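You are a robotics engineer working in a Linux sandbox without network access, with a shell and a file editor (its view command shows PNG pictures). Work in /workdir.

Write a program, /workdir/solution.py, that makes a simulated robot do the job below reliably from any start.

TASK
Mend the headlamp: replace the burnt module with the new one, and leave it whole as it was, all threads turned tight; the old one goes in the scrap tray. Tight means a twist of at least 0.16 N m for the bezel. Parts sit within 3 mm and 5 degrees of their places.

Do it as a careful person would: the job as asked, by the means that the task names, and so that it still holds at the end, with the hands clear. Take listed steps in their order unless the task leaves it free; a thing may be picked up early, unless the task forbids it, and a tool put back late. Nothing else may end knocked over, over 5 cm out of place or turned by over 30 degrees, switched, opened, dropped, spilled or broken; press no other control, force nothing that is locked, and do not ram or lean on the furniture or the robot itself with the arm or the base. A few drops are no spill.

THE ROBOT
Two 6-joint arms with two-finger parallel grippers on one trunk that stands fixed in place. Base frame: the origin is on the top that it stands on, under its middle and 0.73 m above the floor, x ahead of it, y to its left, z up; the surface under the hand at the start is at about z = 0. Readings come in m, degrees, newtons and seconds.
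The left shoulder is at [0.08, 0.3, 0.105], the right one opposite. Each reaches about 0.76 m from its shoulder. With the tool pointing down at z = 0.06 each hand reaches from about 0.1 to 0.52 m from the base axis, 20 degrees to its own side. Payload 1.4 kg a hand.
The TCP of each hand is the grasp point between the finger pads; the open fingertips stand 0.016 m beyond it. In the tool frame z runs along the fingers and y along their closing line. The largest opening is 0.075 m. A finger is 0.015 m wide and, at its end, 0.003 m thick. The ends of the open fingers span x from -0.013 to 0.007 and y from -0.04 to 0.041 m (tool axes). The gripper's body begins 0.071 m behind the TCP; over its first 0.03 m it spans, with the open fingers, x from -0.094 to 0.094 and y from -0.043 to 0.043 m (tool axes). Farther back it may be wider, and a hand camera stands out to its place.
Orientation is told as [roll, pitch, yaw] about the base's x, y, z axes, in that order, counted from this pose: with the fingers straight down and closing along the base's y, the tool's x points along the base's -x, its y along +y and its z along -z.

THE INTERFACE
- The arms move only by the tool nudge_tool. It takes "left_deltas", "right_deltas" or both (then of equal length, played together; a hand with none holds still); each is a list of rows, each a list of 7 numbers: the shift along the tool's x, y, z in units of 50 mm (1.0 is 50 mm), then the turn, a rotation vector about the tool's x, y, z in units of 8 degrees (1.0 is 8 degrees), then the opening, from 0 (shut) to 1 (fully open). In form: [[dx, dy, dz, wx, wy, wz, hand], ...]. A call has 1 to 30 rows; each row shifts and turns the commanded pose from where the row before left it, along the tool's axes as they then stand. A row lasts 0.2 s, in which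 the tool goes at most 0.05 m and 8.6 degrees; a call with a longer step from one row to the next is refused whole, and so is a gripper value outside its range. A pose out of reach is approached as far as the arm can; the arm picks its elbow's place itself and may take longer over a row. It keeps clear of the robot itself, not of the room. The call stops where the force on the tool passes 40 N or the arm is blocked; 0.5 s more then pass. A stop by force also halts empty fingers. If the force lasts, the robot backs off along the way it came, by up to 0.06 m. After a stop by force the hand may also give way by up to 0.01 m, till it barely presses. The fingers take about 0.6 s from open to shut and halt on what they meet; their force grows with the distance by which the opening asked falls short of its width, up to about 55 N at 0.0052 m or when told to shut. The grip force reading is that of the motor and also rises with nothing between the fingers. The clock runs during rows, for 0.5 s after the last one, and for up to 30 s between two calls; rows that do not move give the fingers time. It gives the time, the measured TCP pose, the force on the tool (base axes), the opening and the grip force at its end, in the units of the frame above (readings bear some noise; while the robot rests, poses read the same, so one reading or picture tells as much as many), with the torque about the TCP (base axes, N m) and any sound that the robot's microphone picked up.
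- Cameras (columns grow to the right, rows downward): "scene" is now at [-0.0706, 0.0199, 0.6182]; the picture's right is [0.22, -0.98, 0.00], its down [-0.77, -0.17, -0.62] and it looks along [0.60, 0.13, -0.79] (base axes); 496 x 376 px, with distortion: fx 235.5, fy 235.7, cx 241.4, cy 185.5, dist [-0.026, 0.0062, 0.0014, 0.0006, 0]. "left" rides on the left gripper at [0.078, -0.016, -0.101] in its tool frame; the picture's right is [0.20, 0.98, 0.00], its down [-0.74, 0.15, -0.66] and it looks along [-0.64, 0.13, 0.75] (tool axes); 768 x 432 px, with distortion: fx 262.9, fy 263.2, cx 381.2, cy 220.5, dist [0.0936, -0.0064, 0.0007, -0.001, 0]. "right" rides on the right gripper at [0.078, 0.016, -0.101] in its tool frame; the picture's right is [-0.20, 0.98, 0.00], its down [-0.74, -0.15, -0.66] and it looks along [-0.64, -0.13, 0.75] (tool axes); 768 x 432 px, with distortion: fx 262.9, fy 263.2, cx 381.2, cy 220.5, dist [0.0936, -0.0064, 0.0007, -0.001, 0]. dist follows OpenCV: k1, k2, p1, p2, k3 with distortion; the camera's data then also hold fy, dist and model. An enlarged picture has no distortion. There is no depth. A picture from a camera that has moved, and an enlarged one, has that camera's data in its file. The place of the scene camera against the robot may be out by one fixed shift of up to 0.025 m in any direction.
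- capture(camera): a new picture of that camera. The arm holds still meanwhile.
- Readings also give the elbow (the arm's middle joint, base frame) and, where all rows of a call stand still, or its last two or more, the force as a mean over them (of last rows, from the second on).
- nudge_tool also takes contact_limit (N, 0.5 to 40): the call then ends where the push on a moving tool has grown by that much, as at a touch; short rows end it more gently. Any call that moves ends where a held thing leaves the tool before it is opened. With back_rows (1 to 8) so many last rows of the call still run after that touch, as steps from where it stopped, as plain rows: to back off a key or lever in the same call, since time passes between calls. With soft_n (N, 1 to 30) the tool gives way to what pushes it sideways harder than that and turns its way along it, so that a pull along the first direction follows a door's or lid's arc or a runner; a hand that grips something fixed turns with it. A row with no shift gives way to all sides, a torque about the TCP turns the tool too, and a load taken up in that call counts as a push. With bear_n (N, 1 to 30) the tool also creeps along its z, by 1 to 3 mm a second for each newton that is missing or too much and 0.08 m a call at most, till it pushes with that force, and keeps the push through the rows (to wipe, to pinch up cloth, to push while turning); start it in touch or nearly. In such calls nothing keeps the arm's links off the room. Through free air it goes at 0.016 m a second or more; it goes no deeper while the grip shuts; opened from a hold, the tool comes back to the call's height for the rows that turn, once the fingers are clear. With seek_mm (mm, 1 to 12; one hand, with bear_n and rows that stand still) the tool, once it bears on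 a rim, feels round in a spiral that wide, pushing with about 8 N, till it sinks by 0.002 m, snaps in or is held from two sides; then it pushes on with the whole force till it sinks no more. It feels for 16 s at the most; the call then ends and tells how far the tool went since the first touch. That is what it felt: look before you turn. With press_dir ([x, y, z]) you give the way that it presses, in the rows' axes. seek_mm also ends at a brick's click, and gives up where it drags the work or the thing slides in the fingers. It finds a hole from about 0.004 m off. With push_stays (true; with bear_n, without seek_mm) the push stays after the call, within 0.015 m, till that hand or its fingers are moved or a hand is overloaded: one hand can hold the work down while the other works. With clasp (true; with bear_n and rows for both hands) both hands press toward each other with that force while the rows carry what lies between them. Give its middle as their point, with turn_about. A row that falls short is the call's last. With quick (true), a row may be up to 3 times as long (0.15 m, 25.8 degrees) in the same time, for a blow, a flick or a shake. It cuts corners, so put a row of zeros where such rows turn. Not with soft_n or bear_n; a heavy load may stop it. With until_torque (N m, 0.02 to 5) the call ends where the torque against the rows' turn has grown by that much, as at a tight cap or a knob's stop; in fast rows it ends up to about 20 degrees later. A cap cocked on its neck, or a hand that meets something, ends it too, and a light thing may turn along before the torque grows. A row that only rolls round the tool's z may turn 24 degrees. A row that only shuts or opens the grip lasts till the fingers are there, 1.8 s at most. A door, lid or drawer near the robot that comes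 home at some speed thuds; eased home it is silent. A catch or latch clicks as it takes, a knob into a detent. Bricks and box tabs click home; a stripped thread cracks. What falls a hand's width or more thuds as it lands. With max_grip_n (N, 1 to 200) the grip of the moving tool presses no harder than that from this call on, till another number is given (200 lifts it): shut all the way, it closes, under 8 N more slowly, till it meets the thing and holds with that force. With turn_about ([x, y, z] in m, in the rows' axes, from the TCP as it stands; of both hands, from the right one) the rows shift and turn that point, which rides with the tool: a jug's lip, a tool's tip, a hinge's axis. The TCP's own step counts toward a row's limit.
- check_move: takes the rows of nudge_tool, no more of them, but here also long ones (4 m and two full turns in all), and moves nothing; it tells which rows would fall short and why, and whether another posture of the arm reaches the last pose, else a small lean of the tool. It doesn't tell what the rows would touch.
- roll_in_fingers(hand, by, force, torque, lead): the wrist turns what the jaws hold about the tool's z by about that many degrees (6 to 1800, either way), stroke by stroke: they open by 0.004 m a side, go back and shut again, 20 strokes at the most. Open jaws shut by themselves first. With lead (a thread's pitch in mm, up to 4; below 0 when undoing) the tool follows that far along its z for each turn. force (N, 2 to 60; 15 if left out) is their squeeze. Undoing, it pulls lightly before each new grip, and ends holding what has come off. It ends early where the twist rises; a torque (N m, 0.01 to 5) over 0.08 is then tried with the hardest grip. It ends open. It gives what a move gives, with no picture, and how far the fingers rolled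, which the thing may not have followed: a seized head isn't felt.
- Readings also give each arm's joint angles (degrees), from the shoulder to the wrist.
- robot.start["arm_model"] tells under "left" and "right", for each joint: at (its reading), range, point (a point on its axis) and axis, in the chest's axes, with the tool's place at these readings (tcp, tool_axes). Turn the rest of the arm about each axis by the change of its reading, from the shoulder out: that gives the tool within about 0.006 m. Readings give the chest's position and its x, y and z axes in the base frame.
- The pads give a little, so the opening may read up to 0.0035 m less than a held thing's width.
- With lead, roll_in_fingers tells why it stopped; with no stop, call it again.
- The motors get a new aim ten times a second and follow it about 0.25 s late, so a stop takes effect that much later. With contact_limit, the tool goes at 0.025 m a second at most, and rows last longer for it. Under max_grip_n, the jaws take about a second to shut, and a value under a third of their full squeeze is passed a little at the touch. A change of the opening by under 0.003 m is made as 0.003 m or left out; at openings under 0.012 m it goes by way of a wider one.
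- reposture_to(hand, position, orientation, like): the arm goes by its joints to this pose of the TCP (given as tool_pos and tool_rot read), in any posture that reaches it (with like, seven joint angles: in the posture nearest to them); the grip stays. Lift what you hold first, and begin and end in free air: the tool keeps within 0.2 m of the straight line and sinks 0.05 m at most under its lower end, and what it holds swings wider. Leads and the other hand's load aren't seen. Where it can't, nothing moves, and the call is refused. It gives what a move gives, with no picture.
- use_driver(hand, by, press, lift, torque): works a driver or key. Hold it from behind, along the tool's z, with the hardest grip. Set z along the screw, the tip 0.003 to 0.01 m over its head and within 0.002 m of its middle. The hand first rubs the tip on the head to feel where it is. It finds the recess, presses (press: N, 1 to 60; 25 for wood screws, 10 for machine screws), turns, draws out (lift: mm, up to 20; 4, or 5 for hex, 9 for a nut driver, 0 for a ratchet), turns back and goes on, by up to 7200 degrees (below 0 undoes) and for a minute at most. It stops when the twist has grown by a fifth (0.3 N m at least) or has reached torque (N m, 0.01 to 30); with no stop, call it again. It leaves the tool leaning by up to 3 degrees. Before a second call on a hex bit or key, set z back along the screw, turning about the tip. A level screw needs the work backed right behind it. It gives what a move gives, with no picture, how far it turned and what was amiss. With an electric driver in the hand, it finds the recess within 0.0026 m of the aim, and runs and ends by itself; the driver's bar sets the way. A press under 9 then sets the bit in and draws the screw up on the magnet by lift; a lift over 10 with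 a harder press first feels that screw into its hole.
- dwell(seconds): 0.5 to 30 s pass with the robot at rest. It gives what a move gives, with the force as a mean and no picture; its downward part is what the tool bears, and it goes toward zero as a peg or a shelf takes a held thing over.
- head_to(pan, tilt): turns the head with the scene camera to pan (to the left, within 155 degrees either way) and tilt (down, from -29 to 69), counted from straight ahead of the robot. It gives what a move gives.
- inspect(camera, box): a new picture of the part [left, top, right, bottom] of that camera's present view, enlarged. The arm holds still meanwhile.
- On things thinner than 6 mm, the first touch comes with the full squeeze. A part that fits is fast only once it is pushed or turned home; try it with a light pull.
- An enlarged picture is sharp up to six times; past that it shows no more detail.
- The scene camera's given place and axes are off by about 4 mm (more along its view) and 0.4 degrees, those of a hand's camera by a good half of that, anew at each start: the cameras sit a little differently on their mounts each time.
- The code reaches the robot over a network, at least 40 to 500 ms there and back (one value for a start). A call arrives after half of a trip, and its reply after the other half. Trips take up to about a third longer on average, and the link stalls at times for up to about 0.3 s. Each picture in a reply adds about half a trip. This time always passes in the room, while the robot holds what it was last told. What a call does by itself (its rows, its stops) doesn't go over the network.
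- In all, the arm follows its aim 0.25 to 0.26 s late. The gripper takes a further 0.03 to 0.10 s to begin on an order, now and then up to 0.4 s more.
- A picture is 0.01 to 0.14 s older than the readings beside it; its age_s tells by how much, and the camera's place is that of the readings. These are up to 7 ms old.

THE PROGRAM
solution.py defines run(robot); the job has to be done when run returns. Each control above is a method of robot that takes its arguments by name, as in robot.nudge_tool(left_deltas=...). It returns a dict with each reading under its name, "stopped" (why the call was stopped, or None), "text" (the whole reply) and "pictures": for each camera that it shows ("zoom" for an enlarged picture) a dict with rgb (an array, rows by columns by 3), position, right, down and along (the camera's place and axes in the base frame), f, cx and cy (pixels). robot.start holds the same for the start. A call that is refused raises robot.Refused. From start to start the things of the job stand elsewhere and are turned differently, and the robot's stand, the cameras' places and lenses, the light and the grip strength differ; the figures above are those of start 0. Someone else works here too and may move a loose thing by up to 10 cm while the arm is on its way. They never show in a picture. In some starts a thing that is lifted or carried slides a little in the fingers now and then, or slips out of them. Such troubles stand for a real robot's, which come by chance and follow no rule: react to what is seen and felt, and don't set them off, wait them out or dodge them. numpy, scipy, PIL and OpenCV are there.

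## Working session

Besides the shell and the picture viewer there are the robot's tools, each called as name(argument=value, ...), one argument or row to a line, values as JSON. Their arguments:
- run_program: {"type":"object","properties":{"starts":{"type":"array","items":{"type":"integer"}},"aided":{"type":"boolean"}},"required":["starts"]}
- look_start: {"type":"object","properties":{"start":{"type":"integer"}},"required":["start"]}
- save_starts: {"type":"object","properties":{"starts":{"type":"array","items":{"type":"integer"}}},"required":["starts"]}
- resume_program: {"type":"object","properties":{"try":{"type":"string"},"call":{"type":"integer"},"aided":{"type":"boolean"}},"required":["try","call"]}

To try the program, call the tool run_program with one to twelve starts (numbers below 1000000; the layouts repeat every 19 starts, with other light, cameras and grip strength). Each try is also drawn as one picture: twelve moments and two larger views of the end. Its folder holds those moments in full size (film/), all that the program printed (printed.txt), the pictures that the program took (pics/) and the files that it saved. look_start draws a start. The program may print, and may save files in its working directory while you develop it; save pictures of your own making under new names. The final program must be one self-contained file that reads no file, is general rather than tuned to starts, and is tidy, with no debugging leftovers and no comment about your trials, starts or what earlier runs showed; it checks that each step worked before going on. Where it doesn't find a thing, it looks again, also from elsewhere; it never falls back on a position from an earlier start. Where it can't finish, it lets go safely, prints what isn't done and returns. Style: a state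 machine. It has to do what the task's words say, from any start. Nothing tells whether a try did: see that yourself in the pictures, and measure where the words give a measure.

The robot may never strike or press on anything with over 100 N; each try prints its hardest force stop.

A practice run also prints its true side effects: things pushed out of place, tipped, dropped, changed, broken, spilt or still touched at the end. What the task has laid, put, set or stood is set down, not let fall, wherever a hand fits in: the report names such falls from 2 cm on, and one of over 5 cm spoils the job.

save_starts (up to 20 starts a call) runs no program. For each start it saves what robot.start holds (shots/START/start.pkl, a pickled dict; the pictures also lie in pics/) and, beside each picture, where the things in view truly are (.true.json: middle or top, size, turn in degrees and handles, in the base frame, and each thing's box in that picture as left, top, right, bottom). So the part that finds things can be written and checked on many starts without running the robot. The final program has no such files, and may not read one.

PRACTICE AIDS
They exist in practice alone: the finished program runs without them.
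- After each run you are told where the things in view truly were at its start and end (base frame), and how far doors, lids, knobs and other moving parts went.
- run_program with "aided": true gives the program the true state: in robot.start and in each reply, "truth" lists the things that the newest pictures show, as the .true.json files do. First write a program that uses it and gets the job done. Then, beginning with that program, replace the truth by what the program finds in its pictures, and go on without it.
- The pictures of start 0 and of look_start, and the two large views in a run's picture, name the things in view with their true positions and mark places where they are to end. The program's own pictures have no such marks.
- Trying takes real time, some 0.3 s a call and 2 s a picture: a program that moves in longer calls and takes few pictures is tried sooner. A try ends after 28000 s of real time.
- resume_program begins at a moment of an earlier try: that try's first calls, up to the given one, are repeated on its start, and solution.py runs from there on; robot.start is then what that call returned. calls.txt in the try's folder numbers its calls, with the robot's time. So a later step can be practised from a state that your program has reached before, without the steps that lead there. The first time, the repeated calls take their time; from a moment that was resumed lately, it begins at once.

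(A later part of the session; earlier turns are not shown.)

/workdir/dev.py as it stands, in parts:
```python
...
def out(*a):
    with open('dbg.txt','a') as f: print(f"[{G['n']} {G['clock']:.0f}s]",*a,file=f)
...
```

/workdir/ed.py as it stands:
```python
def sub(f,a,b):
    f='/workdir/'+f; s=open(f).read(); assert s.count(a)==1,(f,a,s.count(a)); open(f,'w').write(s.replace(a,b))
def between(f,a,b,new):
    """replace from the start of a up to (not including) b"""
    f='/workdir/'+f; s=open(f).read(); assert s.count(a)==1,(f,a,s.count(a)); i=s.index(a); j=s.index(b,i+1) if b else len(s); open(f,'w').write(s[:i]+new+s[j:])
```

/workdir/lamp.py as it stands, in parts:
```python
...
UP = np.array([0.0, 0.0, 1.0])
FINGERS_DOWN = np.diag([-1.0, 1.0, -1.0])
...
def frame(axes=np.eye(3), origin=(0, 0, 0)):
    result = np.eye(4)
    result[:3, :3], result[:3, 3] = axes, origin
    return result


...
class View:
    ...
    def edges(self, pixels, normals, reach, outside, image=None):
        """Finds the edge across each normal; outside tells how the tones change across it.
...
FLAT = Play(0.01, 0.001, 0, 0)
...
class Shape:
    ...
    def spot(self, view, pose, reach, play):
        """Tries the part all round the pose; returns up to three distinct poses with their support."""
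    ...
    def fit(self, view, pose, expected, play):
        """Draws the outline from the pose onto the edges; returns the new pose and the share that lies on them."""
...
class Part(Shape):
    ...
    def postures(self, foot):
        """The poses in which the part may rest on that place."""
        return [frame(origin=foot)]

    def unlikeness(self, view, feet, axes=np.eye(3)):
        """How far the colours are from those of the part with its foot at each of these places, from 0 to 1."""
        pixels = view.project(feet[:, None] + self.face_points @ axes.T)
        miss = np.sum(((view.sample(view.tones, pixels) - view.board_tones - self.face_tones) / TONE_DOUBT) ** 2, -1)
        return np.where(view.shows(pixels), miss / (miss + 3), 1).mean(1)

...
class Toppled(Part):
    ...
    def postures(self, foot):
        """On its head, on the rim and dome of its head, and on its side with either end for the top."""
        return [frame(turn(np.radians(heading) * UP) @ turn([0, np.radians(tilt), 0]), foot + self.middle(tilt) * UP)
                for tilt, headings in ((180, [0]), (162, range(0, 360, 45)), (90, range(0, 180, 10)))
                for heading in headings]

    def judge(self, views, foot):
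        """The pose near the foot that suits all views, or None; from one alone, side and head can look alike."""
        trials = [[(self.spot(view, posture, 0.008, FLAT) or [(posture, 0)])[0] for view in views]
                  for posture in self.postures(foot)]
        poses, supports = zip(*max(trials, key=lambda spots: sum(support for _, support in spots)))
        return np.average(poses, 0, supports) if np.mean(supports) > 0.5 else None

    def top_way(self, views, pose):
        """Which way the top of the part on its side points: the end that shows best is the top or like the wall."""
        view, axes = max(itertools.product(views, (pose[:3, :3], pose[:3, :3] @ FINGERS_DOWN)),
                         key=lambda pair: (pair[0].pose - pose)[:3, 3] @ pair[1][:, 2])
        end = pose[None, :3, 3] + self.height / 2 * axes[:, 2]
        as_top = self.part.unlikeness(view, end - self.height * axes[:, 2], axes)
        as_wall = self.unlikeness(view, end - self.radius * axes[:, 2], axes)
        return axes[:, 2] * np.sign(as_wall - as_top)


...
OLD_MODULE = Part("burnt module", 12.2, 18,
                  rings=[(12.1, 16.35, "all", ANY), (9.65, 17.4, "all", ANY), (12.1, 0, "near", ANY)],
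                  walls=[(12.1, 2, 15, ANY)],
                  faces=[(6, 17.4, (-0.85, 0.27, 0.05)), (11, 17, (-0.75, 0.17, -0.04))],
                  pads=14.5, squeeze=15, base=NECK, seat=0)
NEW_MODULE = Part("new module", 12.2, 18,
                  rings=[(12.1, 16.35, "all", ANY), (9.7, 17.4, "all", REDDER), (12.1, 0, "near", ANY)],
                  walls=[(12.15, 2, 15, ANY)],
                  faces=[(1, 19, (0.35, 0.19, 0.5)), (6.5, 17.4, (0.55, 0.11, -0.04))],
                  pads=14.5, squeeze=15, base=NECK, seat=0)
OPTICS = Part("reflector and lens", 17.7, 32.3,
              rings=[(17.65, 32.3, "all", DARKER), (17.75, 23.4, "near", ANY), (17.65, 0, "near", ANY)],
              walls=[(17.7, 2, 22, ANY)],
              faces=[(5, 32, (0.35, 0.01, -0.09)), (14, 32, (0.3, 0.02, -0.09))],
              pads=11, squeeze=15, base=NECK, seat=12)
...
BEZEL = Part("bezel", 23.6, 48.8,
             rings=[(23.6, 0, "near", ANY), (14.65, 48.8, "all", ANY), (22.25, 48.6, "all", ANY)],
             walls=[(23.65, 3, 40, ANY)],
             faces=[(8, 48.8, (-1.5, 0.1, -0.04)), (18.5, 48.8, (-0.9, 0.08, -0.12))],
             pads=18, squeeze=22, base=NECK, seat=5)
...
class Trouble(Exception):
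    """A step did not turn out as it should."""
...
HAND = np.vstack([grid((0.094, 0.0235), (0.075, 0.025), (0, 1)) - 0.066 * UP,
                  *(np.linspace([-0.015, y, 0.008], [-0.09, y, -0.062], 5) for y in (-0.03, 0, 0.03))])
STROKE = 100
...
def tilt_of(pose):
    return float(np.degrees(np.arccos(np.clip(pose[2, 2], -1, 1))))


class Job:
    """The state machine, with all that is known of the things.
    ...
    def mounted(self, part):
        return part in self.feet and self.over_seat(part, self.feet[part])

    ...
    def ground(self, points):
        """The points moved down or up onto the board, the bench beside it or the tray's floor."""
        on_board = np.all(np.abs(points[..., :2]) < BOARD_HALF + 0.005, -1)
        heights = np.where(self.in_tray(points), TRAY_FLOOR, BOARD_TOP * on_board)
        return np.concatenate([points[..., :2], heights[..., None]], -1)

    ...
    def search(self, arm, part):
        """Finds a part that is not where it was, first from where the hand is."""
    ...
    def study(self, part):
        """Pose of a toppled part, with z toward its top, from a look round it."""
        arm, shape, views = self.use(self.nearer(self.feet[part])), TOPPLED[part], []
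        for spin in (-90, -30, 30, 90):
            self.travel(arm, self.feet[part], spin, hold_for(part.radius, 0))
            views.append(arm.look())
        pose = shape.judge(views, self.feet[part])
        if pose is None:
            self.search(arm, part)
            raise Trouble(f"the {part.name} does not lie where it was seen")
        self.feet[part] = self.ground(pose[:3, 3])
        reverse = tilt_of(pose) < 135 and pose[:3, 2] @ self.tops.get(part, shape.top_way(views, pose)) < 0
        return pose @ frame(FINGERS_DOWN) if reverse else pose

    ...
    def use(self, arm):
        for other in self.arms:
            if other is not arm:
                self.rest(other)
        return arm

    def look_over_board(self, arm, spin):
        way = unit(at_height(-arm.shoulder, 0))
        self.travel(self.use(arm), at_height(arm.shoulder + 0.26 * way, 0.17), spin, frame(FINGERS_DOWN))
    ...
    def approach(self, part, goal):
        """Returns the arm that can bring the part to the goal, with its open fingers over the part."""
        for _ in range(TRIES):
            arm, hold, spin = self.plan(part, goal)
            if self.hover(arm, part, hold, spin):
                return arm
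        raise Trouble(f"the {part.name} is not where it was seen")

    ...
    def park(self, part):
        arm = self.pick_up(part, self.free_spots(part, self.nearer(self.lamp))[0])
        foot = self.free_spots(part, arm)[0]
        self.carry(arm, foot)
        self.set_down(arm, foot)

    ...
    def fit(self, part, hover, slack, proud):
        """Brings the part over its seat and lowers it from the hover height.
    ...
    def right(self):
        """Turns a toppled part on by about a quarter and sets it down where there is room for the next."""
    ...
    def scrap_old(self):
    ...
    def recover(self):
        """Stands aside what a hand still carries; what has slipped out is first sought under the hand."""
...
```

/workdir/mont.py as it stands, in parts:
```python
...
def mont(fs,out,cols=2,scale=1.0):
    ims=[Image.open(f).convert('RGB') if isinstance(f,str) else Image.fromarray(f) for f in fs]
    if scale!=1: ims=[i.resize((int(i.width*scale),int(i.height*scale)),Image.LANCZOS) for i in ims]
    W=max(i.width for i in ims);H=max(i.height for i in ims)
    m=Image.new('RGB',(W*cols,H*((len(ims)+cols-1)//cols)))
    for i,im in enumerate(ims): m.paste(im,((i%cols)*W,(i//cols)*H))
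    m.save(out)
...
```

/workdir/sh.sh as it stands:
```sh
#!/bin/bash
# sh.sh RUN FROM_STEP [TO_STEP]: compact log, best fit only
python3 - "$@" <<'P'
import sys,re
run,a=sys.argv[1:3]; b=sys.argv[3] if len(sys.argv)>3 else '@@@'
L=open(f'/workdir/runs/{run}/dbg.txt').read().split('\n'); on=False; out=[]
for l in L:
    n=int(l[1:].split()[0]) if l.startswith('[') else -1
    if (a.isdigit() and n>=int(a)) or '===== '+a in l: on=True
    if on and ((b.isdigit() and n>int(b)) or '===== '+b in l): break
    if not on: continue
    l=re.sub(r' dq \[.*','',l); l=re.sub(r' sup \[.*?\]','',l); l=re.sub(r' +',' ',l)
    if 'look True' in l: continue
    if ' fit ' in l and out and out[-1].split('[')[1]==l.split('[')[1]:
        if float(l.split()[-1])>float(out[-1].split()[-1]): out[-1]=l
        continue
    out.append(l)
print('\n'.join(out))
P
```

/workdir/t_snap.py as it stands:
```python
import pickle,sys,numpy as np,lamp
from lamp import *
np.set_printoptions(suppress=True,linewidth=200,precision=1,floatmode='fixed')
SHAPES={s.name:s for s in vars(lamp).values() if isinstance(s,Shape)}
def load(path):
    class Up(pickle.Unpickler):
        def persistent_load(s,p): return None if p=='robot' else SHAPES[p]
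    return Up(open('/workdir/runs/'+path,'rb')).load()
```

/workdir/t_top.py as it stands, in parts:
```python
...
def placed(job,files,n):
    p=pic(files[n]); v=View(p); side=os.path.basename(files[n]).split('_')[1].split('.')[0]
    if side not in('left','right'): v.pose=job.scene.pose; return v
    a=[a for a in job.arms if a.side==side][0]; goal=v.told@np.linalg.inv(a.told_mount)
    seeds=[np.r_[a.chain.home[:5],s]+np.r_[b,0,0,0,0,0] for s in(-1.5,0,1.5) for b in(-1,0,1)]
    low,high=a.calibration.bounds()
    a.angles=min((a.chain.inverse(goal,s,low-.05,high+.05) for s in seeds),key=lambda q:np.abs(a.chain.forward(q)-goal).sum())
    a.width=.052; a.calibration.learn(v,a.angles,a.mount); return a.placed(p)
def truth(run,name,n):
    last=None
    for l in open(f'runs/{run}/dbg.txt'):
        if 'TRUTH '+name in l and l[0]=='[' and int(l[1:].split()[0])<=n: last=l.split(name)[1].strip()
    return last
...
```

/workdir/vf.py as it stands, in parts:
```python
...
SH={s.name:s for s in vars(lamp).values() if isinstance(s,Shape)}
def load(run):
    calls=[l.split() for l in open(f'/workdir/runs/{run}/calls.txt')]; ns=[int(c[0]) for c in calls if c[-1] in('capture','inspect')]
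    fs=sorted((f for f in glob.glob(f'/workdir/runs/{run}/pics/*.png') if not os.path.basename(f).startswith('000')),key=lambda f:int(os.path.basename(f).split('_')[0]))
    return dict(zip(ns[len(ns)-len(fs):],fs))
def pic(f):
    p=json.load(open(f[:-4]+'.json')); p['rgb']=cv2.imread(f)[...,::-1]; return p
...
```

```bash
cd /workdir && ./sh.sh 032_start227 FIT_NEW | grep -E "TRUTH|TROUBLE|PLAN|close|move|=====" | cut -c1-130 | head -50
```

```text
[169 250s] ===== FIT_NEW
[169 250s] PLAN new module left lean 10 0
[170 253s] move l foot [391.3 2.7 65.5] tilt 0.5 spin 0 err [-2.1 -1.5 2.2] F [-3.5, 3.5, -2.3] tw -0.01 w 0.0398
[174 256s] move l foot [394.3 3.6 68.0] tilt 0.5 spin 0 err [-0.7 -0.9 3.7] F [-3.9, 2.5, -1.1] tw 0.0 w 0.0518
[175 258s] move l foot [393.9 3.9 10.6] tilt 0.2 spin 0 err [-1.0 -0.8 -1.4] F [3.1, -2.9, 0.8] tw 0.04 w 0.0518
[179 264s] TRUTH new module [393.0 4.0 12.0] tilt 0 yaw 124.0
[179 264s] close l foot [393.6 4.8 12.5] tilt 0.3 spin 0 err [-1.3 0.1 0.7] F [1.5, -2.0, 1.1] tw 0.02 w 0.0227 14.8
[180 267s] TRUTH new module [380.0 -1.0 12.0] tilt 0 yaw 124.0
[180 267s] !!!! TROUBLE the left arm stopped (stopped in row 8 (left hand): the held thing left the tool; the commanded pose is no
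[180 267s] ===== RECOVER
[181 268s] ===== FIT_NEW
[181 268s] PLAN new module left lean 10 0
[182 269s] move l foot [393.0 5.0 62.0] tilt 0.2 spin 0 err [-2.0 0.9 -1.2] F [1.9, -0.7, 1.4] tw -0.01 w 0.04
[186 271s] move l foot [379.1 0.1 56.1] tilt 1.1 spin 0 err [-2.1 1.4 -6.1] F [4.1, -3.7, 1.2] tw 0.01 w 0.0521
[187 273s] move l foot [380.0 0.4 9.0] tilt 0.3 spin 0 err [-1.4 1.9 -3.0] F [0.1, -1.5, 0.4] tw 0.01 w 0.0521
[194 283s] TRUTH new module [381.0 0.0 12.0] tilt 0 yaw 124.0
[194 283s] close l foot [381.4 -0.4 12.2] tilt 0.4 spin 0 err [0.1 0.9 0.3] F [-1.2, 0.6, 0.4] tw -0.02 w 0.0227 15.4
[195 285s] TRUTH new module [396.0 28.0 8.0] tilt 90 yaw 150.0
[195 285s] !!!! TROUBLE the left arm stopped (stopped in row 8 (left hand): the held thing left the tool; the commanded pose is no
[195 285s] ===== RECOVER
[196 286s] ===== FIT_NEW
[196 286s] PLAN new module left lean 10 0
[197 288s] move l foot [381.9 -2.4 63.5] tilt 0.1 spin 0 err [-1.1 -1.4 0.3] F [-0.7, 0.7, 1.1] tw -0.03 w 0.04
[201 290s] move l foot [381.0 -2.0 60.6] tilt 0.2 spin 0 err [-0.6 -0.4 -2.7] F [3.5, -2.7, 1.2] tw 0.05 w 0.0521
[202 294s] move l foot [308.3 385.3 148.7] tilt 0.6 spin 0 err [-1.8 2.2 -1.3] F [-2.3, -0.5, -1.7] tw -0.06 w 0.0521
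[204 297s] move l foot [270.3 127.3 168.8] tilt 0.3 spin 0 err [-0.7 -0.2 -1.2] F [-2.8, 2.4, -1.9] tw 0.08 w 0.0521
[206 300s] move l foot [270.9 126.0 169.0] tilt 0.2 spin 60 err [-0.1 -1.5 -1.0] F [1.6, -1.3, 0.4] tw 0.01 w 0.0521
[208 305s] move l foot [270.2 127.0 169.8] tilt 0.2 spin -60 err [-0.8 -0.4 -0.2] F [-1.1, -0.4, -1.4] tw -0.02 w 0.0521
[210 308s] move l foot [309.8 383.8 149.2] tilt 0.5 spin 0 err [-0.3 0.6 -0.8] F [-2.4, -1.5, -2.1] tw 0.07 w 0.0521
[211 311s] move r foot [ 234.1 -106.5 165.9] tilt 0.5 spin 0 err [-2.3 -0.1 -4.1] F [-1.6, -2.6, -2.2] tw 0.04 w 0.075
[213 314s] move r foot [ 235.1 -106.3 166.8] tilt 0.1 spin 60 err [-1.3 0.1 -3.2] F [2.5, 2.5, 1.5] tw 0.01 w 0.075
[215 319s] move r foot [ 236.1 -105.6 165.8] tilt 0.2 spin -60 err [-0.3 0.8 -4.2] F [1.1, 1.6, -0.4] tw -0.03 w 0.075
[216 319s] !!!! TROUBLE the new module is nowhere to be seen
[216 319s] ===== RECOVER
[216 319s] ===== FIT_NEW
[216 319s] PLAN new module left lean 10 30
[217 325s] move r foot [ 310.9 -398.4 146.8] tilt 0.5 spin 0 err [-0.5 -1.6 -3.2] F [-1.6, 0.6, -1.6] tw 0.02 w 0.075
[218 329s] move l foot [381.8 -1.4 64.0] tilt 0.4 spin 30 err [-1.3 -0.4 0.7] F [-4.3, 2.9, -2.7] tw 0.0 w 0.0521
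[222 335s] move l foot [310.1 382.0 149.5] tilt 0.2 spin 0 err [-0.1 -1.1 -0.5] F [-2.2, -1.7, -0.9] tw -0.04 w 0.0521
[224 338s] move l foot [271.1 126.4 170.4] tilt 0.6 spin 0 err [ 0.2 -1.0 0.4] F [-1.9, 2.5, -1.5] tw -0.03 w 0.0521
[226 341s] move l foot [271.9 126.8 171.1] tilt 0.2 spin 60 err [ 0.9 -0.6 1.1] F [1.0, -2.8, 0.4] tw 0.06 w 0.0521
[228 346s] move l foot [269.4 126.3 169.4] tilt 0.1 spin -60 err [-1.6 -1.2 -0.6] F [1.5, -0.2, 1.8] tw -0.04 w 0.0521
[230 349s] move l foot [309.9 384.8 149.6] tilt 0.6 spin 0 err [-0.2 1.7 -0.4] F [-2.9, -1.2, -1.2] tw 0.03 w 0.0521
[231 352s] move r foot [ 234.5 -107.4 165.5] tilt 0.3 spin 0 err [-1.9 -1.0 -4.5] F [-2.0, -1.2, -1.2] tw 0.02 w 0.075
[233 355s] move r foot [ 237.2 -106.4 167.0] tilt 0.1 spin 60 err [ 0.8 0.0 -3.0] F [1.3, 1.9, 1.1] tw 0.02 w 0.075
[235 360s] move r foot [ 235.0 -106.5 166.9] tilt 0.1 spin -60 err [-1.3 -0.1 -3.1] F [1.3, 3.0, 1.2] tw -0.03 w 0.075
[236 360s] !!!! TROUBLE the new module is nowhere to be seen
[236 360s] ===== RECOVER
[236 360s] ===== FIT_NEW
[236 360s] PLAN new module left lean 10 -30
```

```bash
cd /workdir && for r in 022_start18 029_start213; do echo == $r; grep -nE "TRUTH.*tilt ([4-9][0-9]|1[0-9][0-9]) " runs/$r/dbg.txt | head -3 | cut -c1-140; done; for f in $(grep -l "the hel" runs/0{21,22,24,29,32}_*/dbg.txt); do echo "== $f"; grep -B3 -A12 "TROUBLE.*the hel" $f | grep -E "TRUTH|TROUBLE" | sed 's/  */ /g' | cut -c1-100 | head -8; done
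```

```text
== 022_start18
229:[134 217s]       TRUTH reflector [190.0  22.0   0.0] tilt 72 yaw -72.0
234:[135 219s]       TRUTH reflector [ 64.0 -34.0  -4.0] tilt 90 yaw 23.0
== 029_start213
618:[284 446s]       TRUTH lens [227.0 -24.0  34.0] tilt 50 yaw -147.0
== runs/032_start207/dbg.txt
[217 308s] TRUTH reflector [386.0 75.0 12.0] tilt 0 yaw -75.0
[217 308s] TRUTH lens [385.0 74.0 29.0] tilt 0 yaw -76.0
[217 308s] !!!! TROUBLE the left arm stopped (stopped in row 8 (left hand): the held thing left the 
== runs/032_start221/dbg.txt
[227 317s] TRUTH reflector [241.0 162.0 12.0] tilt 0 yaw -92.0
[227 317s] TRUTH lens [241.0 162.0 29.0] tilt 0 yaw -80.0
[227 317s] !!!! TROUBLE the left arm stopped (stopped in row 8 (left hand): the held thing left the 
== runs/032_start224/dbg.txt
[216 320s] TRUTH reflector [395.0 81.0 12.0] tilt 0 yaw -84.0
[216 320s] TRUTH lens [395.0 81.0 29.0] tilt 0 yaw -67.0
[216 320s] !!!! TROUBLE the left arm stopped (stopped in row 8 (left hand): the held thing left the 
== runs/032_start225/dbg.txt
[157 264s] TRUTH burnt module [ 318.0 -101.0 43.0] tilt 16 yaw -89.0
[157 264s] !!!! TROUBLE the left arm stopped (stopped in row 1 (left hand): the held thing left the 
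[158 265s] TRUTH burnt module [ 319.0 -100.0 43.0] tilt 0 yaw -86.0
[158 265s] !!!! TROUBLE the left arm stopped (stopped in row 2 (left hand): the held thing left the 
== runs/032_start226/dbg.txt
[174 272s] TRUTH burnt module [320.0 0.0 43.0] tilt 0 yaw -104.0
[174 272s] !!!! TROUBLE the left arm stopped (stopped in row 4 (left hand): the held thing left the 
== runs/032_start227/dbg.txt
[180 267s] TRUTH new module [380.0 -1.0 12.0] tilt 0 yaw 124.0
[180 267s] !!!! TROUBLE the left arm stopped (stopped in row 8 (left hand): the held thing left the 
[195 285s] TRUTH new module [396.0 28.0 8.0] tilt 90 yaw 150.0
[195 285s] !!!! TROUBLE the left arm stopped (stopped in row 8 (left hand): the held thing left the 
```

```bash
cd /workdir && grep -E "capture|inspect" runs/036_start227/calls.txt | awk '$1>212{printf "%s%s ",$1,substr($NF,1,1)}'; echo; cat > t_top2.py <<'E'
from t_top import *
job,G=t_snap.load('035_start227/state_212_RIGHT.pkl'); job.toppled=set(); job.tops={}
cases=[('036_start227','new module',g) for g in ([216,218,220,222],[237,239,241,243],[282,284,286,288])]+[('035_start227','new module',g) for g in([197,215],[234,252],[271,288])]+[('034_start227','new module',g) for g in([232,251],[269,287])]+[('036_start227','bezel',[350,352,354,356])]
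for run,name,g in cases:
    files=load(run); part=SH[name]; sh=TOPPLED[part]
    g=[min(files,key=lambda k:abs(k-n)) for n in g]
    vs=[placed(job,files,n) for n in g]; tr=truth(run,name,g[0]); foot=job.ground(np.array([float(x) for x in tr[1:].split(']')[0].split()])/1000-G['Bc'])
    t=time.time(); R=[]
    for p in sh.postures(foot):
        sp=[(sh.spot(v,p,.008,FLAT) or [(p,0)])[0] for v in vs]
        fs=[sh.fit(v,q,q,FLAT)[1] for v,(q,s) in zip(vs,sp)]
        R.append((round(tilt_of(p)),round(np.degrees(np.arctan2(p[1,2],p[0,2]))),np.mean([s for _,s in sp]),np.mean(fs)))
    print(g,tr,'%.1fs'%(time.time()-t))
    for k in (2,3):
        print('    ',[(lambda r:(r[0],r[1],round(float(r[k]),2)))(max((r for r in R if r[0]==T),key=lambda r:r[k])) for T in(90,162,180)])
E
python3 t_top2.py
```

```text
215c 217c 219c 222c 228c 235c 238c 240c 243c 249c 261c 262i 263c 265i 267c 269c 271c 274c 276c 278c 281c 283c 286c 288c 294c 307c 308i 312c 313i 318c 330c 331i 332c 334i 336c 338c 340c 343c 345c 347c 350c 352c 354c 356c 361c 372c 373i 374c 377c 378i 383c 394c 395c 396i 397c 398i 
[215, 217, 219, 222] [396.0  28.0   8.0] tilt 90 yaw 150.0 1.6s
     [(90, 60, 0.72), (162, 45, 0.76), (180, 0, 0.71)]
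     [(90, 60, 0.69), (162, 45, 0.49), (180, 0, 0.47)]
[238, 238, 240, 243] [395.0  29.0   7.0] tilt 90 yaw 149.0 1.6s
     [(90, 60, 0.71), (162, 45, 0.73), (180, 0, 0.7)]
     [(90, 60, 0.72), (162, -90, 0.51), (180, 0, 0.41)]
[281, 283, 286, 288] [234.0  60.0   7.0] tilt 90 yaw -33.0 1.6s
     [(90, 60, 0.73), (162, -90, 0.72), (180, 0, 0.68)]
     [(90, 60, 0.77), (162, -90, 0.48), (180, 0, 0.49)]
[197, 215] [396.0  28.0   8.0] tilt 90 yaw 150.0 0.8s
     [(90, 60, 0.74), (162, 0, 0.71), (180, 0, 0.66)]
     [(90, 60, 0.7), (162, 0, 0.5), (180, 0, 0.48)]
[234, 252] [ 232.0 -115.0    8.0] tilt 162 yaw -122.0 0.8s
     [(90, 90, 0.6), (162, -45, 0.85), (180, 0, 0.8)]
     [(90, 120, 0.45), (162, -45, 0.68), (180, 0, 0.63)]
[271, 288] [ 254.0 -148.0    7.0] tilt 90 yaw -160.0 0.7s
     [(90, 110, 0.76), (162, 90, 0.74), (180, 0, 0.69)]
     [(90, 110, 0.53), (162, -45, 0.51), (180, 0, 0.46)]
[232, 251] [ 235.0 -117.0    8.0] tilt 162 yaw -122.0 0.8s
     [(90, 120, 0.65), (162, -45, 0.82), (180, 0, 0.73)]
     [(90, 120, 0.57), (162, -45, 0.65), (180, 0, 0.68)]
[269, 287] [ 245.0 -120.0    8.0] tilt 162 yaw -4.0 0.7s
     [(90, 170, 0.63), (162, 90, 0.84), (180, 0, 0.74)]
     [(90, 60, 0.38), (162, 90, 0.65), (180, 0, 0.46)]
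[350, 352, 354, 356] [251.0 262.0   8.0] tilt 90 yaw 146.0 1.8s
     [(90, 60, 0.63), (162, 0, 0.44), (180, 0, 0.33)]
     [(90, 60, 0.64), (162, -45, 0.4), (180, 0, 0.37)]
```

```bash
cd /workdir && ./sh.sh 036_start227 386 393 | cut -c1-150; ls runs/036_start227/film; python3 - <<'E'
import sys,glob; sys.path.insert(0,'/workdir')
from vf import *
files=load('036_start227'); fl=sorted(glob.glob('runs/036_start227/film/*.png'))
ims=[cv2.resize(cv2.imread(fl[k])[...,::-1],(768,582),interpolation=cv2.INTER_CUBIC)[100:532].copy() for k in (7,10)]
mont(ims+[pic(files[n])['rgb'].copy() for n in (354,373)],'pics/m2.png',2)
E
```

```text
[386 628s] TRUTH reflector [395.0 129.0 12.0] tilt 0 yaw -72.0
[386 628s] TRUTH lens [396.0 129.0 91.0] tilt 0 yaw -62.0
[386 628s] move l foot [396.6 130.4 74.1] tilt 0.2 spin 0 err [0.6 1.7 0.3] F [-0.5, 0.4, -0.8] tw 0.01 w 0.0339
[387 631s] TRUTH lens [240.0 191.0 94.0] tilt 1 yaw 4.0
[387 631s] move l foot [239.6 190.7 75.8] tilt 0.6 spin -70 err [-1.5 0.9 2.1] F [1.1, -0.2, 1.5] tw 0.0 w 0.0339
[388 634s] TRUTH lens [251.0 196.0 67.0] tilt 65 yaw -21.0
[388 634s] move l foot [242.1 190.9 73.2] tilt 0.4 spin -70 err [ 1.0 0.8 -0.5] F [-0.9, -0.1, -0.5] tw 0.04 w 0.0339
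[389 635s] TRUTH lens [251.0 196.0 22.0] tilt 65 yaw -21.0
[389 635s] TRUTH bezel [246.0 262.0 12.0] tilt 180 yaw -136.0
[389 635s] move l foot [241.3 190.8 28.1] tilt 0.2 spin -70 err [ 0.3 0.7 -0.5] F [0.8, -0.3, 0.8] tw -0.01 w 0.0339
[390 637s] TRUTH lens [250.0 196.0 11.0] tilt 65 yaw -21.0
[390 637s] TRUTH bezel [245.0 263.0 12.0] tilt 180 yaw -136.0
[390 637s] move l foot [240.2 191.0 17.0] tilt 0.3 spin -70 err [-0.8 0.8 -0.6] F [1.0, 0.3, 0.8] tw -0.01 w 0.0339
[391 638s] TRUTH lens [235.0 185.0 12.0] tilt 0 yaw 0.0
[391 638s] TRUTH bezel [239.0 270.0 12.0] tilt 180 yaw -135.0
[391 638s] open l foot [240.1 190.7 17.0] tilt 0.3 spin -70 err [-0.9 0.5 -0.6] F [-0.4, 0.2, 0.6] tw 0.03 w 0.051 0.0
[392 639s] TRUTH bezel [238.0 270.0 12.0] tilt 180 yaw -135.0
[392 639s] move l foot [240.4 191.9 60.9] tilt 0.3 spin -70 err [ 0.2 1.1 -0.1] F [0.8, -1.0, -0.7] tw -0.01 w 0.051
[393 641s] move l foot [242.8 190.9 63.3] tilt 0.4 spin -70 err [1.7 1.0 1.7] F [2.7, 0.3, 1.3] tw 0.0 w 0.051
00_285s.png
01_302s.png
02_343s.png
03_363s.png
04_383s.png
05_434s.png
06_459s.png
07_511s.png
08_538s.png
09_567s.png
10_631s.png
11_643s.png
```

View /workdir/pics/m2.png

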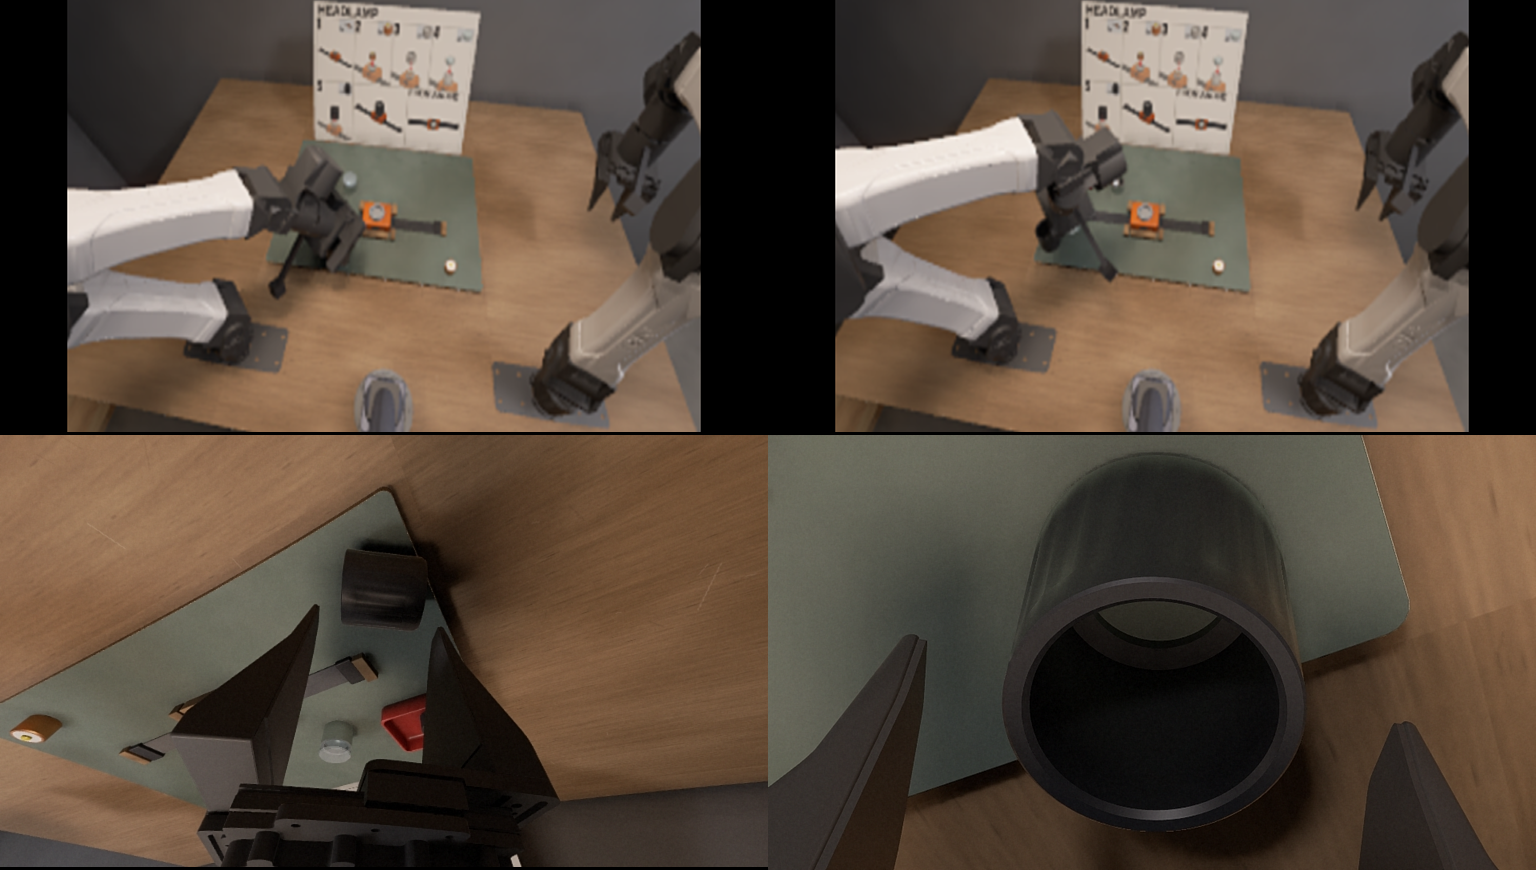

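```bash
cd /workdir && cat > /tmp/e5.py <<'E'
from ed import *
P='src/40_parts.py'; J='src/60_job.py'
between(P,'    def judge(self, views, foot):','    def top_way(','')
sub(P,'''    def unlikeness(self, view, feet, axes=np.eye(3)):''','''    def judge(self, views, foot):
        """The pose near the foot that best suits all the views, and the share of its outline that lies on edges."""
        def trial(posture):
            spots = [(self.spot(view, posture, 0.008, FLAT) or [(posture, 0)])[0][0] for view in views]
            poses, shares = zip(*(self.fit(view, spot, spot, FLAT) for view, spot in zip(views, spots)))
            return np.average(poses, 0, np.add(shares, 0.01)), np.mean(shares)

        return max(map(trial, self.postures(foot)), key=lambda fit: fit[1])

    def unlikeness(self, view, feet, axes=np.eye(3)):''')
sub(J,'''        """Pose of a toppled part, with z toward its top, from a look round it."""''','''        """Pose of a toppled part with z toward its top. From one side alone, its postures can look alike."""''')
sub(J,'''        pose = shape.judge(views, self.feet[part])
        if pose is None:
''','''        pose, share = shape.judge(views, self.feet[part])
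        print('JUDGE', part.name, round(share, 2), round(part.judge(views, self.feet[part])[1], 2))
        if share < max(0.45, part.judge(views, self.feet[part])[1]):
''')
sub(J,'''            raise Trouble(f"the {part.name} does not lie where it was seen")''','''            raise Trouble(f"the {part.name} does not lie as it seemed to")''')
sub(J,'''                return arm
        raise Trouble(f"the {part.name} is not where it was seen")''','''                return arm
        if not self.mounted(part):
            self.toppled.add(part)
        raise Trouble(f"the {part.name} does not stand as it seemed to")''')
sub(J,'''np.linspace([-0.015, y, 0.008], [-0.09, y, -0.062], 5) for y in (-0.03, 0, 0.03))''','''np.linspace([-0.015, 0.03 * y, 0.008], [-0.09, 0.06 * y, -0.062], 5) for y in (-1, 0, 1))''')
E
PYTHONPATH=. python3 /tmp/e5.py && python3 build.py && awk 'length>120' lamp.py
cat > exp.py <<'E'
from dev import *
def stand_up(job,part,first=None,rounds=9):
    for i in range(rounds):
        try:
            if i==0 and first: first()
            elif job.toppled: job.right()
            elif part not in job.feet: out('GONE',part.name); return False
            else: job.approach(part,job.feet[part]); out('STANDS',part.name); return True
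        except Trouble as t:
            job.recover()
            if 'nowhere' in str(t): return False
def topple(job,part,forget=False):
    real=Job.study; job.toppled.clear()
    def fake(s,p): Job.study=real; return frame(FINGERS_DOWN,job.feet[part]+min(part.pads,part.height/2)*UP)
    def first():
        job.approach(part,job.feet[part])
        job.toppled.add(part); Job.study=fake
        try: job.right()
        finally:
            if forget: job.tops.clear()
    out('######## TOPPLE',part.name); return stand_up(job,part,first)
def s227(job):
    stand_up(job,NEW_MODULE,lambda:job.search(job.arms[0],NEW_MODULE))
    job.park(OLD_MODULE)
    if topple(job,OLD_MODULE,True): job.scrap_old()
    topple(job,BEZEL); topple(job,OPTICS,True)
SCRIPTS={286:('032_start227/state_196_FIT_NEW.pkl',s227)}
E
cat > tl.sh <<'E'
#!/bin/bash
# tl.sh RUN FROM: log of toppled handling
./sh.sh "$@" | grep -E "TRUTH|TROUBLE|tumble|find .*array|####|STANDS|GONE|NOTE|Error" | cut -c1-150 | python3 -c "
import sys,re
last={}
for l in sys.stdin:
    m=re.search(r'TRUTH (.*?) \[(.*)\] tilt (\d+)',l)
    if m:
        t=int(m[3])
        if abs(last.get(m[1],0)-t)<5: continue
        last[m[1]]=t
    print(l.rstrip().replace(\"('array', array(\",''))"
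E
chmod +x tl.sh
```

```text
(no output)
```

resume_program(
  try="032_start227",
  call=196,
  aided=true,
)

```text
start 227: the program ran to its end; ended at 899 s after 390 calls; force stops 0; side effects: none; picture: runs/037_start227/film.png
truly, at the start (base frame, m): new module middle [0.394, 0.005, 0.023], turned 124.0 degrees; lens middle [0.32, 0.05, 0.08], turned -90.0 degrees; bezel middle [0.32, 0.05, 0.067], turned -90.0 degrees; scrap tray top [0.415, 0.235, 0.016], turned -90.0 degrees; scrap tray middle [0.415, 0.235, 0.022], turned -90.0 degrees; headlamp board middle [0.365, 0.05, 0.012], turned -90.0 degrees; headlamp body middle [0.319, 0.05, 0.031], turned -90.0 degrees; headlamp leaflet middle [0.633, 0.05, 0.133], turned -90.0 degrees
truly, at the end (base frame, m): new module middle [0.247, 0.214, 0.023], turned -70.0 degrees; lens middle [0.244, 0.072, 0.02], turned -67.0 degrees; bezel middle [0.239, 0.138, 0.036], turned 36.0 degrees; headlamp body middle [0.319, 0.05, 0.031], turned -89.0 degrees; headlamp board middle [0.365, 0.05, 0.012], turned -90.0 degrees; scrap tray middle [0.415, 0.235, 0.022], turned -90.0 degrees; headlamp leaflet middle [0.633, 0.05, 0.133], turned -90.0 degrees
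JUDGE new module 0.7 0.3
JUDGE burnt module 0.69 0.4
JUDGE bezel 0.65 0.36
JUDGE bezel 0.7 0.56
JUDGE bezel 0.57 0.38
```

```bash
cd /workdir && ./tl.sh 037_start227 196 | head -100
```

```text
[212 316s] find toppled new module 197 [395.5, 26.5, 12.0]))
[212 316s] !!!! TROUBLE the new module has toppled
[222 335s] PLAN new module left tumble [ 80.8 33.0 -33.0] top [49.9 86.6 0.0] at [396.8 26.6 20.6]
[231 351s] TRUTH new module [396.0 28.0 65.0] tilt 90 yaw 149.0
[235 362s] TRUTH new module [247.0 212.0 68.0] tilt 25 yaw -68.0
[238 366s] TRUTH new module [247.0 214.0 12.0] tilt 0 yaw -70.0
[246 374s] STANDS new module
[275 406s] ######## TOPPLE burnt module
[279 409s] PLAN burnt module right tumble [ 0 33 -33] top [ 0.0 0.0 -100.0] at [241.1 -10.2 21.0]
[292 437s] TRUTH burnt module [ 239.0 -106.0 62.0] tilt 65 yaw -33.0
[295 441s] TRUTH burnt module [ 238.0 -100.0 8.0] tilt 90 yaw 30.0
[302 451s] find burnt module 302 [ 239.5, -103.5, 12.0]))
[310 461s] find burnt module 310 [ 240.5, -104.5, 12.0]))
[318 471s] find burnt module 318 [ 240.5, -104.5, 12.0]))
[326 483s] find burnt module 326 [ 239.5, -103.5, 12.0]))
[334 492s] find burnt module 334 [ 239.5, -103.5, 12.0]))
[334 492s] !!!! TROUBLE the burnt module does not stand as it seemed to
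[344 509s] PLAN burnt module left tumble [ -6.7 33.0 -33.0] top [-50.1 86.6 0.2] at [ 239.9 -100.8 20.1]
[355 538s] TRUTH burnt module [294.0 252.0 69.0] tilt 25 yaw 95.0
[358 543s] TRUTH burnt module [295.0 255.0 12.0] tilt 0 yaw 93.0
[366 551s] STANDS burnt module
[396 581s] ######## TOPPLE bezel
[401 586s] PLAN bezel left tumble [ 0 33 -33] top [ 0.0 0.0 -100.0] at [240.9 129.5 30.0]
[411 605s] TRUTH bezel [240.0 142.0 46.0] tilt 65 yaw -79.0
[414 609s] TRUTH bezel [244.0 129.0 10.0] tilt 90 yaw 162.0
[433 644s] find toppled bezel 418 [255.5, 127.5, 12.0]))
[433 644s] !!!! TROUBLE the bezel has toppled
[442 661s] PLAN bezel left tumble [ 67.9 33.0 -33.0] top [33.9 94.1 -0.0] at [256.0 125.9 34.1]
[452 681s] TRUTH bezel [243.0 148.0 45.0] tilt 156 yaw 108.0
[455 685s] TRUTH bezel [238.0 138.0 12.0] tilt 180 yaw 97.0
[462 694s] find bezel 462 [240.5, 138.5, 12.0]))
[469 702s] find bezel 469 [240.5, 138.5, 12.0]))
[476 714s] find bezel 476 [239.5, 137.5, 12.0]))
[483 722s] find bezel 483 [240.5, 138.5, 12.0]))
[490 735s] find bezel 490 [240.5, 138.5, 12.0]))
[490 735s] !!!! TROUBLE the bezel does not stand as it seemed to
[498 747s] PLAN bezel left tumble [-60 33 -33] top [ 0.6 0.2 -100.0] at [237.5 138.5 35.3]
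[508 773s] TRUTH bezel [242.0 147.0 51.0] tilt 115 yaw -23.0
[511 777s] TRUTH bezel [244.0 131.0 4.0] tilt 90 yaw -17.0
[531 812s] find toppled bezel 516 [253.5, 128.5, 12.0]))
[531 812s] !!!! TROUBLE the bezel has toppled
[540 830s] PLAN bezel left tumble [ 67.7 33.0 -33.0] top [33.6 94.2 0.1] at [254.0 127.7 34.2]
[550 849s] TRUTH bezel [243.0 147.0 47.0] tilt 25 yaw 33.0
[553 852s] TRUTH bezel [239.0 138.0 12.0] tilt 0 yaw 36.0
[561 862s] STANDS bezel
[561 862s] ######## TOPPLE reflector and lens
[565 866s] PLAN reflector and lens left tumble [ 90 33 -33] top [ 0.0 0.0 -100.0] at [396.1 128.1 23.0]
[575 890s] TRUTH lens [235.0 55.0 63.0] tilt 66 yaw -48.0
[578 894s] TRUTH lens [244.0 72.0 12.0] tilt 0 yaw -67.0
[586 898s] !!!! TROUBLE the lens has come off the reflector
[586 898s] GONE reflector and lens
```

```bash
cd /workdir && ./sh.sh 037_start227 565 586 | cut -c1-150; grep -h "PLAN refl" runs/0{29,32}_*/dbg.txt | awk '{print $(NF-1)}' | sort | uniq -c
```

```text
[565 866s] fit reflector and lens [396.5 128.5 11.2] tilt [-0.6 -0.3] share 0.97
[565 866s] ===== RIGHT
[565 866s] PLAN reflector and lens left tumble [ 90 33 -33] top [ 0.0 0.0 -100.0] at [396.1 128.1 23.0]
[566 873s] move l foot [395.2 128.2 68.3] tilt 0.1 spin 90 err [-1.0 0.0 2.2] F [-4.2, -0.5, -1.7] tw 0.02 w 0.0633
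[567 874s] open l foot [395.5 128.3 68.4] tilt 0.2 spin 90 err [-0.7 0.1 2.3] F [-2.4, 0.6, -0.2] tw -0.04 w 0.0633 0.2
[568 874s] move l foot [395.5 128.4 70.1] tilt 0.2 spin 90 err [-0.7 0.2 1.7] F [-2.1, 0.9, -1.3] tw 0.0 w 0.0633
[569 877s] move l foot [395.4 127.5 14.1] tilt 0.3 spin 90 err [-0.9 -0.6 2.1] F [0.3, 0.4, 0.9] tw -0.01 w 0.0633
[571 880s] shake l foot [397.1 128.3 12.2] tilt 0.2 spin 90 err [0.8 0.2 0.2] F [-0.9, -0.4, -1.0] tw -0.01 w 0.0633
[572 883s] TRUTH reflector [398.0 127.0 12.0] tilt 0 yaw -71.0
[572 883s] TRUTH lens [398.0 127.0 29.0] tilt 0 yaw -62.0
[572 883s] close l foot [396.8 128.0 12.4] tilt 0.2 spin 90 err [ 0.6 -0.1 0.4] F [-0.2, -0.1, 0.1] tw 0.0 w 0.0339 13.1
[573 885s] TRUTH lens [399.0 127.0 90.0] tilt 1 yaw -62.0
[573 885s] move l foot [396.6 127.3 74.3] tilt 0.4 spin 90 err [-0.1 -0.7 0.5] F [-2.5, 0.2, -1.1] tw -0.02 w 0.0339
[574 887s] TRUTH lens [242.0 67.0 92.0] tilt 0 yaw -68.0
[574 887s] move l foot [241.4 67.4 75.2] tilt 0.3 spin 70 err [ 0.3 -2.5 1.4] F [2.7, -0.6, 0.7] tw -0.01 w 0.0339
[575 890s] TRUTH lens [235.0 55.0 63.0] tilt 66 yaw -48.0
[575 890s] move l foot [240.4 67.6 75.6] tilt 0.7 spin 70 err [-0.5 -2.2 1.9] F [0.7, -0.2, -0.2] tw 0.02 w 0.0339
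[576 892s] TRUTH lens [234.0 57.0 22.0] tilt 66 yaw -48.0
[576 892s] move l foot [239.0 69.6 34.3] tilt 0.5 spin 70 err [-1.9 -0.3 0.7] F [-0.6, 0.6, 0.5] tw 0.0 w 0.0339
[577 893s] TRUTH lens [234.0 57.0 11.0] tilt 66 yaw -48.0
[577 893s] move l foot [239.4 69.0 23.1] tilt 0.5 spin 70 err [-1.4 -0.9 0.4] F [-0.6, -0.2, 0.6] tw 0.03 w 0.0339
[578 894s] TRUTH lens [244.0 72.0 12.0] tilt 0 yaw -67.0
[578 894s] open l foot [239.4 69.1 22.6] tilt 0.4 spin 70 err [-1.4 -0.9 -0.1] F [-1.0, -0.3, 0.9] tw 0.03 w 0.051 0.0
[579 896s] move l foot [239.7 68.5 66.8] tilt 0.4 spin 70 err [ 0.5 -0.5 0.7] F [0.4, -0.7, -0.9] tw 0.0 w 0.051
[580 898s] move l foot [240.1 68.5 69.3] tilt 0.5 spin 70 err [-1.1 -1.4 2.5] F [0.6, -2.8, 0.8] tw 0.06 w 0.051
[582 898s] fit reflector and lens [242.8 78.0 11.2] tilt [ 0.3 -0.0] share 0.18
[584 898s] fit reflector [244.2 76.9 12.6] tilt [0.0 0.0] share 0.30
[586 898s] fit lens [242.2 71.2 10.3] tilt [0.1 0.2] share 1.00
[586 898s] !!!! TROUBLE the lens has come off the reflector
[586 898s] ===== RECOVER
[586 898s] GONE reflector and lens
[586 898s] END real 709

     41 0
     23 10
```

```bash
cd /workdir && ./sh.sh 032_start226 FIT_OPTICS | grep -E "TRUTH (refl|lens)|TROUBLE|PLAN|close|=====" | cut -c1-140 | head -70
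```

```text
[231 336s] ===== FIT_OPTICS
[231 336s] PLAN reflector and lens right lean 10 0
[241 350s] close r foot [ 393.1 -119.3 11.7] tilt 0.3 spin 0 err [-1.2 0.6 -0.3] F [-0.3, 0.6, -0.6] tw 0.02 w 0.0337 11.7
[242 352s] TRUTH reflector [ 394.0 -119.0 74.0] tilt 0 yaw -106.0
[242 352s] TRUTH lens [ 394.0 -119.0 91.0] tilt 0 yaw -106.0
[245 352s] !!!! TROUBLE the reflector is not seen under the lens
[245 352s] ===== RECOVER
[246 354s] TRUTH reflector [ 393.0 -119.0 101.0] tilt 0 yaw -106.0
[246 354s] TRUTH lens [ 394.0 -119.0 118.0] tilt 0 yaw -106.0
[247 356s] TRUTH reflector [ 240.0 -162.0 102.0] tilt 1 yaw -95.0
[247 356s] TRUTH lens [ 240.0 -162.0 119.0] tilt 1 yaw -95.0
[248 358s] TRUTH reflector [ 240.0 -163.0 43.0] tilt 0 yaw -95.0
[248 358s] TRUTH lens [ 240.0 -163.0 60.0] tilt 0 yaw -95.0
[249 359s] TRUTH reflector [ 239.0 -163.0 12.0] tilt 0 yaw -94.0
[249 359s] TRUTH lens [ 240.0 -163.0 58.0] tilt 0 yaw -95.0
[249 359s] close r foot [ 240.3 -162.5 41.1] tilt 0.4 spin 0 err [-0.6 -2.4 -1.6] F [-0.7, -1.2, -0.5] tw -0.02 w 0.0339 5.9
[250 362s] TRUTH reflector [ 237.0 -160.0 10.0] tilt 13 yaw -94.0
[250 362s] TRUTH lens [ 238.0 -158.0 43.0] tilt 2 yaw -94.0
[251 364s] TRUTH reflector [ 236.0 -162.0 12.0] tilt 0 yaw -96.0
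[251 364s] TRUTH lens [ 235.0 -162.0 29.0] tilt 0 yaw -90.0
[254 366s] ===== FIT_OPTICS
[254 366s] PLAN reflector and lens right lean 10 0
[267 382s] TRUTH reflector [ 237.0 -163.0 12.0] tilt 0 yaw -95.0
[267 382s] TRUTH lens [ 236.0 -163.0 29.0] tilt 0 yaw -90.0
[267 382s] close r foot [ 236.9 -162.4 11.7] tilt 0.2 spin 0 err [ 0.9 0.3 -0.4] F [-0.1, -0.5, 0.4] tw 0.0 w 0.0337 13.9
[268 385s] TRUTH reflector [ 231.0 -161.0 12.0] tilt 0 yaw -90.0
[268 385s] TRUTH lens [ 236.0 -163.0 93.0] tilt 0 yaw -90.0
[270 385s] !!!! TROUBLE the reflector and lens has shifted in the fingers
[270 385s] ===== RECOVER
[271 386s] TRUTH lens [ 237.0 -163.0 117.0] tilt 0 yaw -90.0
[272 389s] TRUTH lens [395.0 -81.0 113.0] tilt 0 yaw -96.0
[273 390s] TRUTH lens [396.0 -81.0 60.0] tilt 1 yaw -96.0
[274 392s] TRUTH lens [396.0 -81.0 59.0] tilt 1 yaw -96.0
[274 392s] close r foot [396.1 -79.7 43.4] tilt 0.2 spin 0 err [0.1 0.4 1.2] F [-0.1, -0.3, 0.8] tw 0.01 w 0.0337 6.3
[275 395s] TRUTH lens [396.0 -81.0 26.0] tilt 1 yaw -96.0
[276 396s] TRUTH lens [396.0 -81.0 12.0] tilt 0 yaw -96.0
[282 397s] !!!! TROUBLE the lens has come off the reflector
[282 397s] ===== RECOVER
[282 397s] ===== JOIN_OPTICS
[282 397s] PLAN reflector right lean 0 0
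[286 403s] PLAN lens right lean 0 60
[296 418s] TRUTH lens [395.0 -82.0 12.0] tilt 0 yaw -97.0
[296 418s] close r foot [394.0 -81.5 11.4] tilt 0.4 spin 60 err [-0.5 -0.1 -0.1] F [-0.9, -0.8, -0.4] tw -0.01 w 0.0339 12.9
[297 420s] TRUTH lens [397.0 -81.0 75.0] tilt 0 yaw -97.0
[300 424s] TRUTH lens [ 231.0 -160.0 77.0] tilt 0 yaw -29.0
[301 426s] TRUTH lens [ 231.0 -160.0 45.0] tilt 0 yaw -29.0
[302 428s] TRUTH lens [ 232.0 -160.0 44.0] tilt 0 yaw -28.0
[305 431s] TRUTH lens [ 231.0 -161.0 29.0] tilt 0 yaw -29.0
[311 434s] ===== FIT_OPTICS
[311 434s] PLAN reflector and lens right lean 10 0
[321 447s] close r foot [ 231.4 -159.8 12.6] tilt 0.2 spin 0 err [0.2 0.4 0.6] F [-0.7, -0.1, -0.6] tw -0.01 w 0.0339 13.7
[322 449s] TRUTH reflector [ 231.0 -162.0 12.0] tilt 0 yaw -92.0
[322 449s] TRUTH lens [ 231.0 -161.0 90.0] tilt 0 yaw -29.0
[325 449s] !!!! TROUBLE the reflector is not seen under the lens
[325 449s] ===== RECOVER
[326 451s] TRUTH lens [ 232.0 -160.0 115.0] tilt 0 yaw -29.0
[327 454s] TRUTH lens [396.0 -79.0 117.0] tilt 2 yaw -39.0
[328 455s] TRUTH lens [395.0 -80.0 53.0] tilt 2 yaw -39.0
[329 456s] TRUTH lens [394.0 -80.0 52.0] tilt 2 yaw -39.0
[329 456s] close r foot [394.4 -79.9 37.1] tilt 0.6 spin 0 err [-1.4 0.2 -4.9] F [1.9, 0.8, 1.1] tw -0.03 w 0.0337 6.4
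[330 460s] TRUTH lens [395.0 -80.0 24.0] tilt 2 yaw -39.0
[331 461s] TRUTH lens [391.0 -73.0 12.0] tilt 0 yaw -38.0
[337 462s] !!!! TROUBLE the lens has come off the reflector
[337 462s] ===== RECOVER
[337 462s] ===== JOIN_OPTICS
[337 462s] PLAN reflector right lean 0 0
[341 468s] PLAN lens right lean 0 60
[351 482s] close r foot [389.8 -72.4 14.1] tilt 0.1 spin 60 err [0.5 0.5 2.4] F [-1.0, -1.2, 0.3] tw 0.03 w 0.0337 11.9
[352 484s] TRUTH lens [392.0 -72.0 72.0] tilt 0 yaw -38.0
[355 486s] TRUTH lens [393.0 -72.0 75.0] tilt 0 yaw -38.0
```

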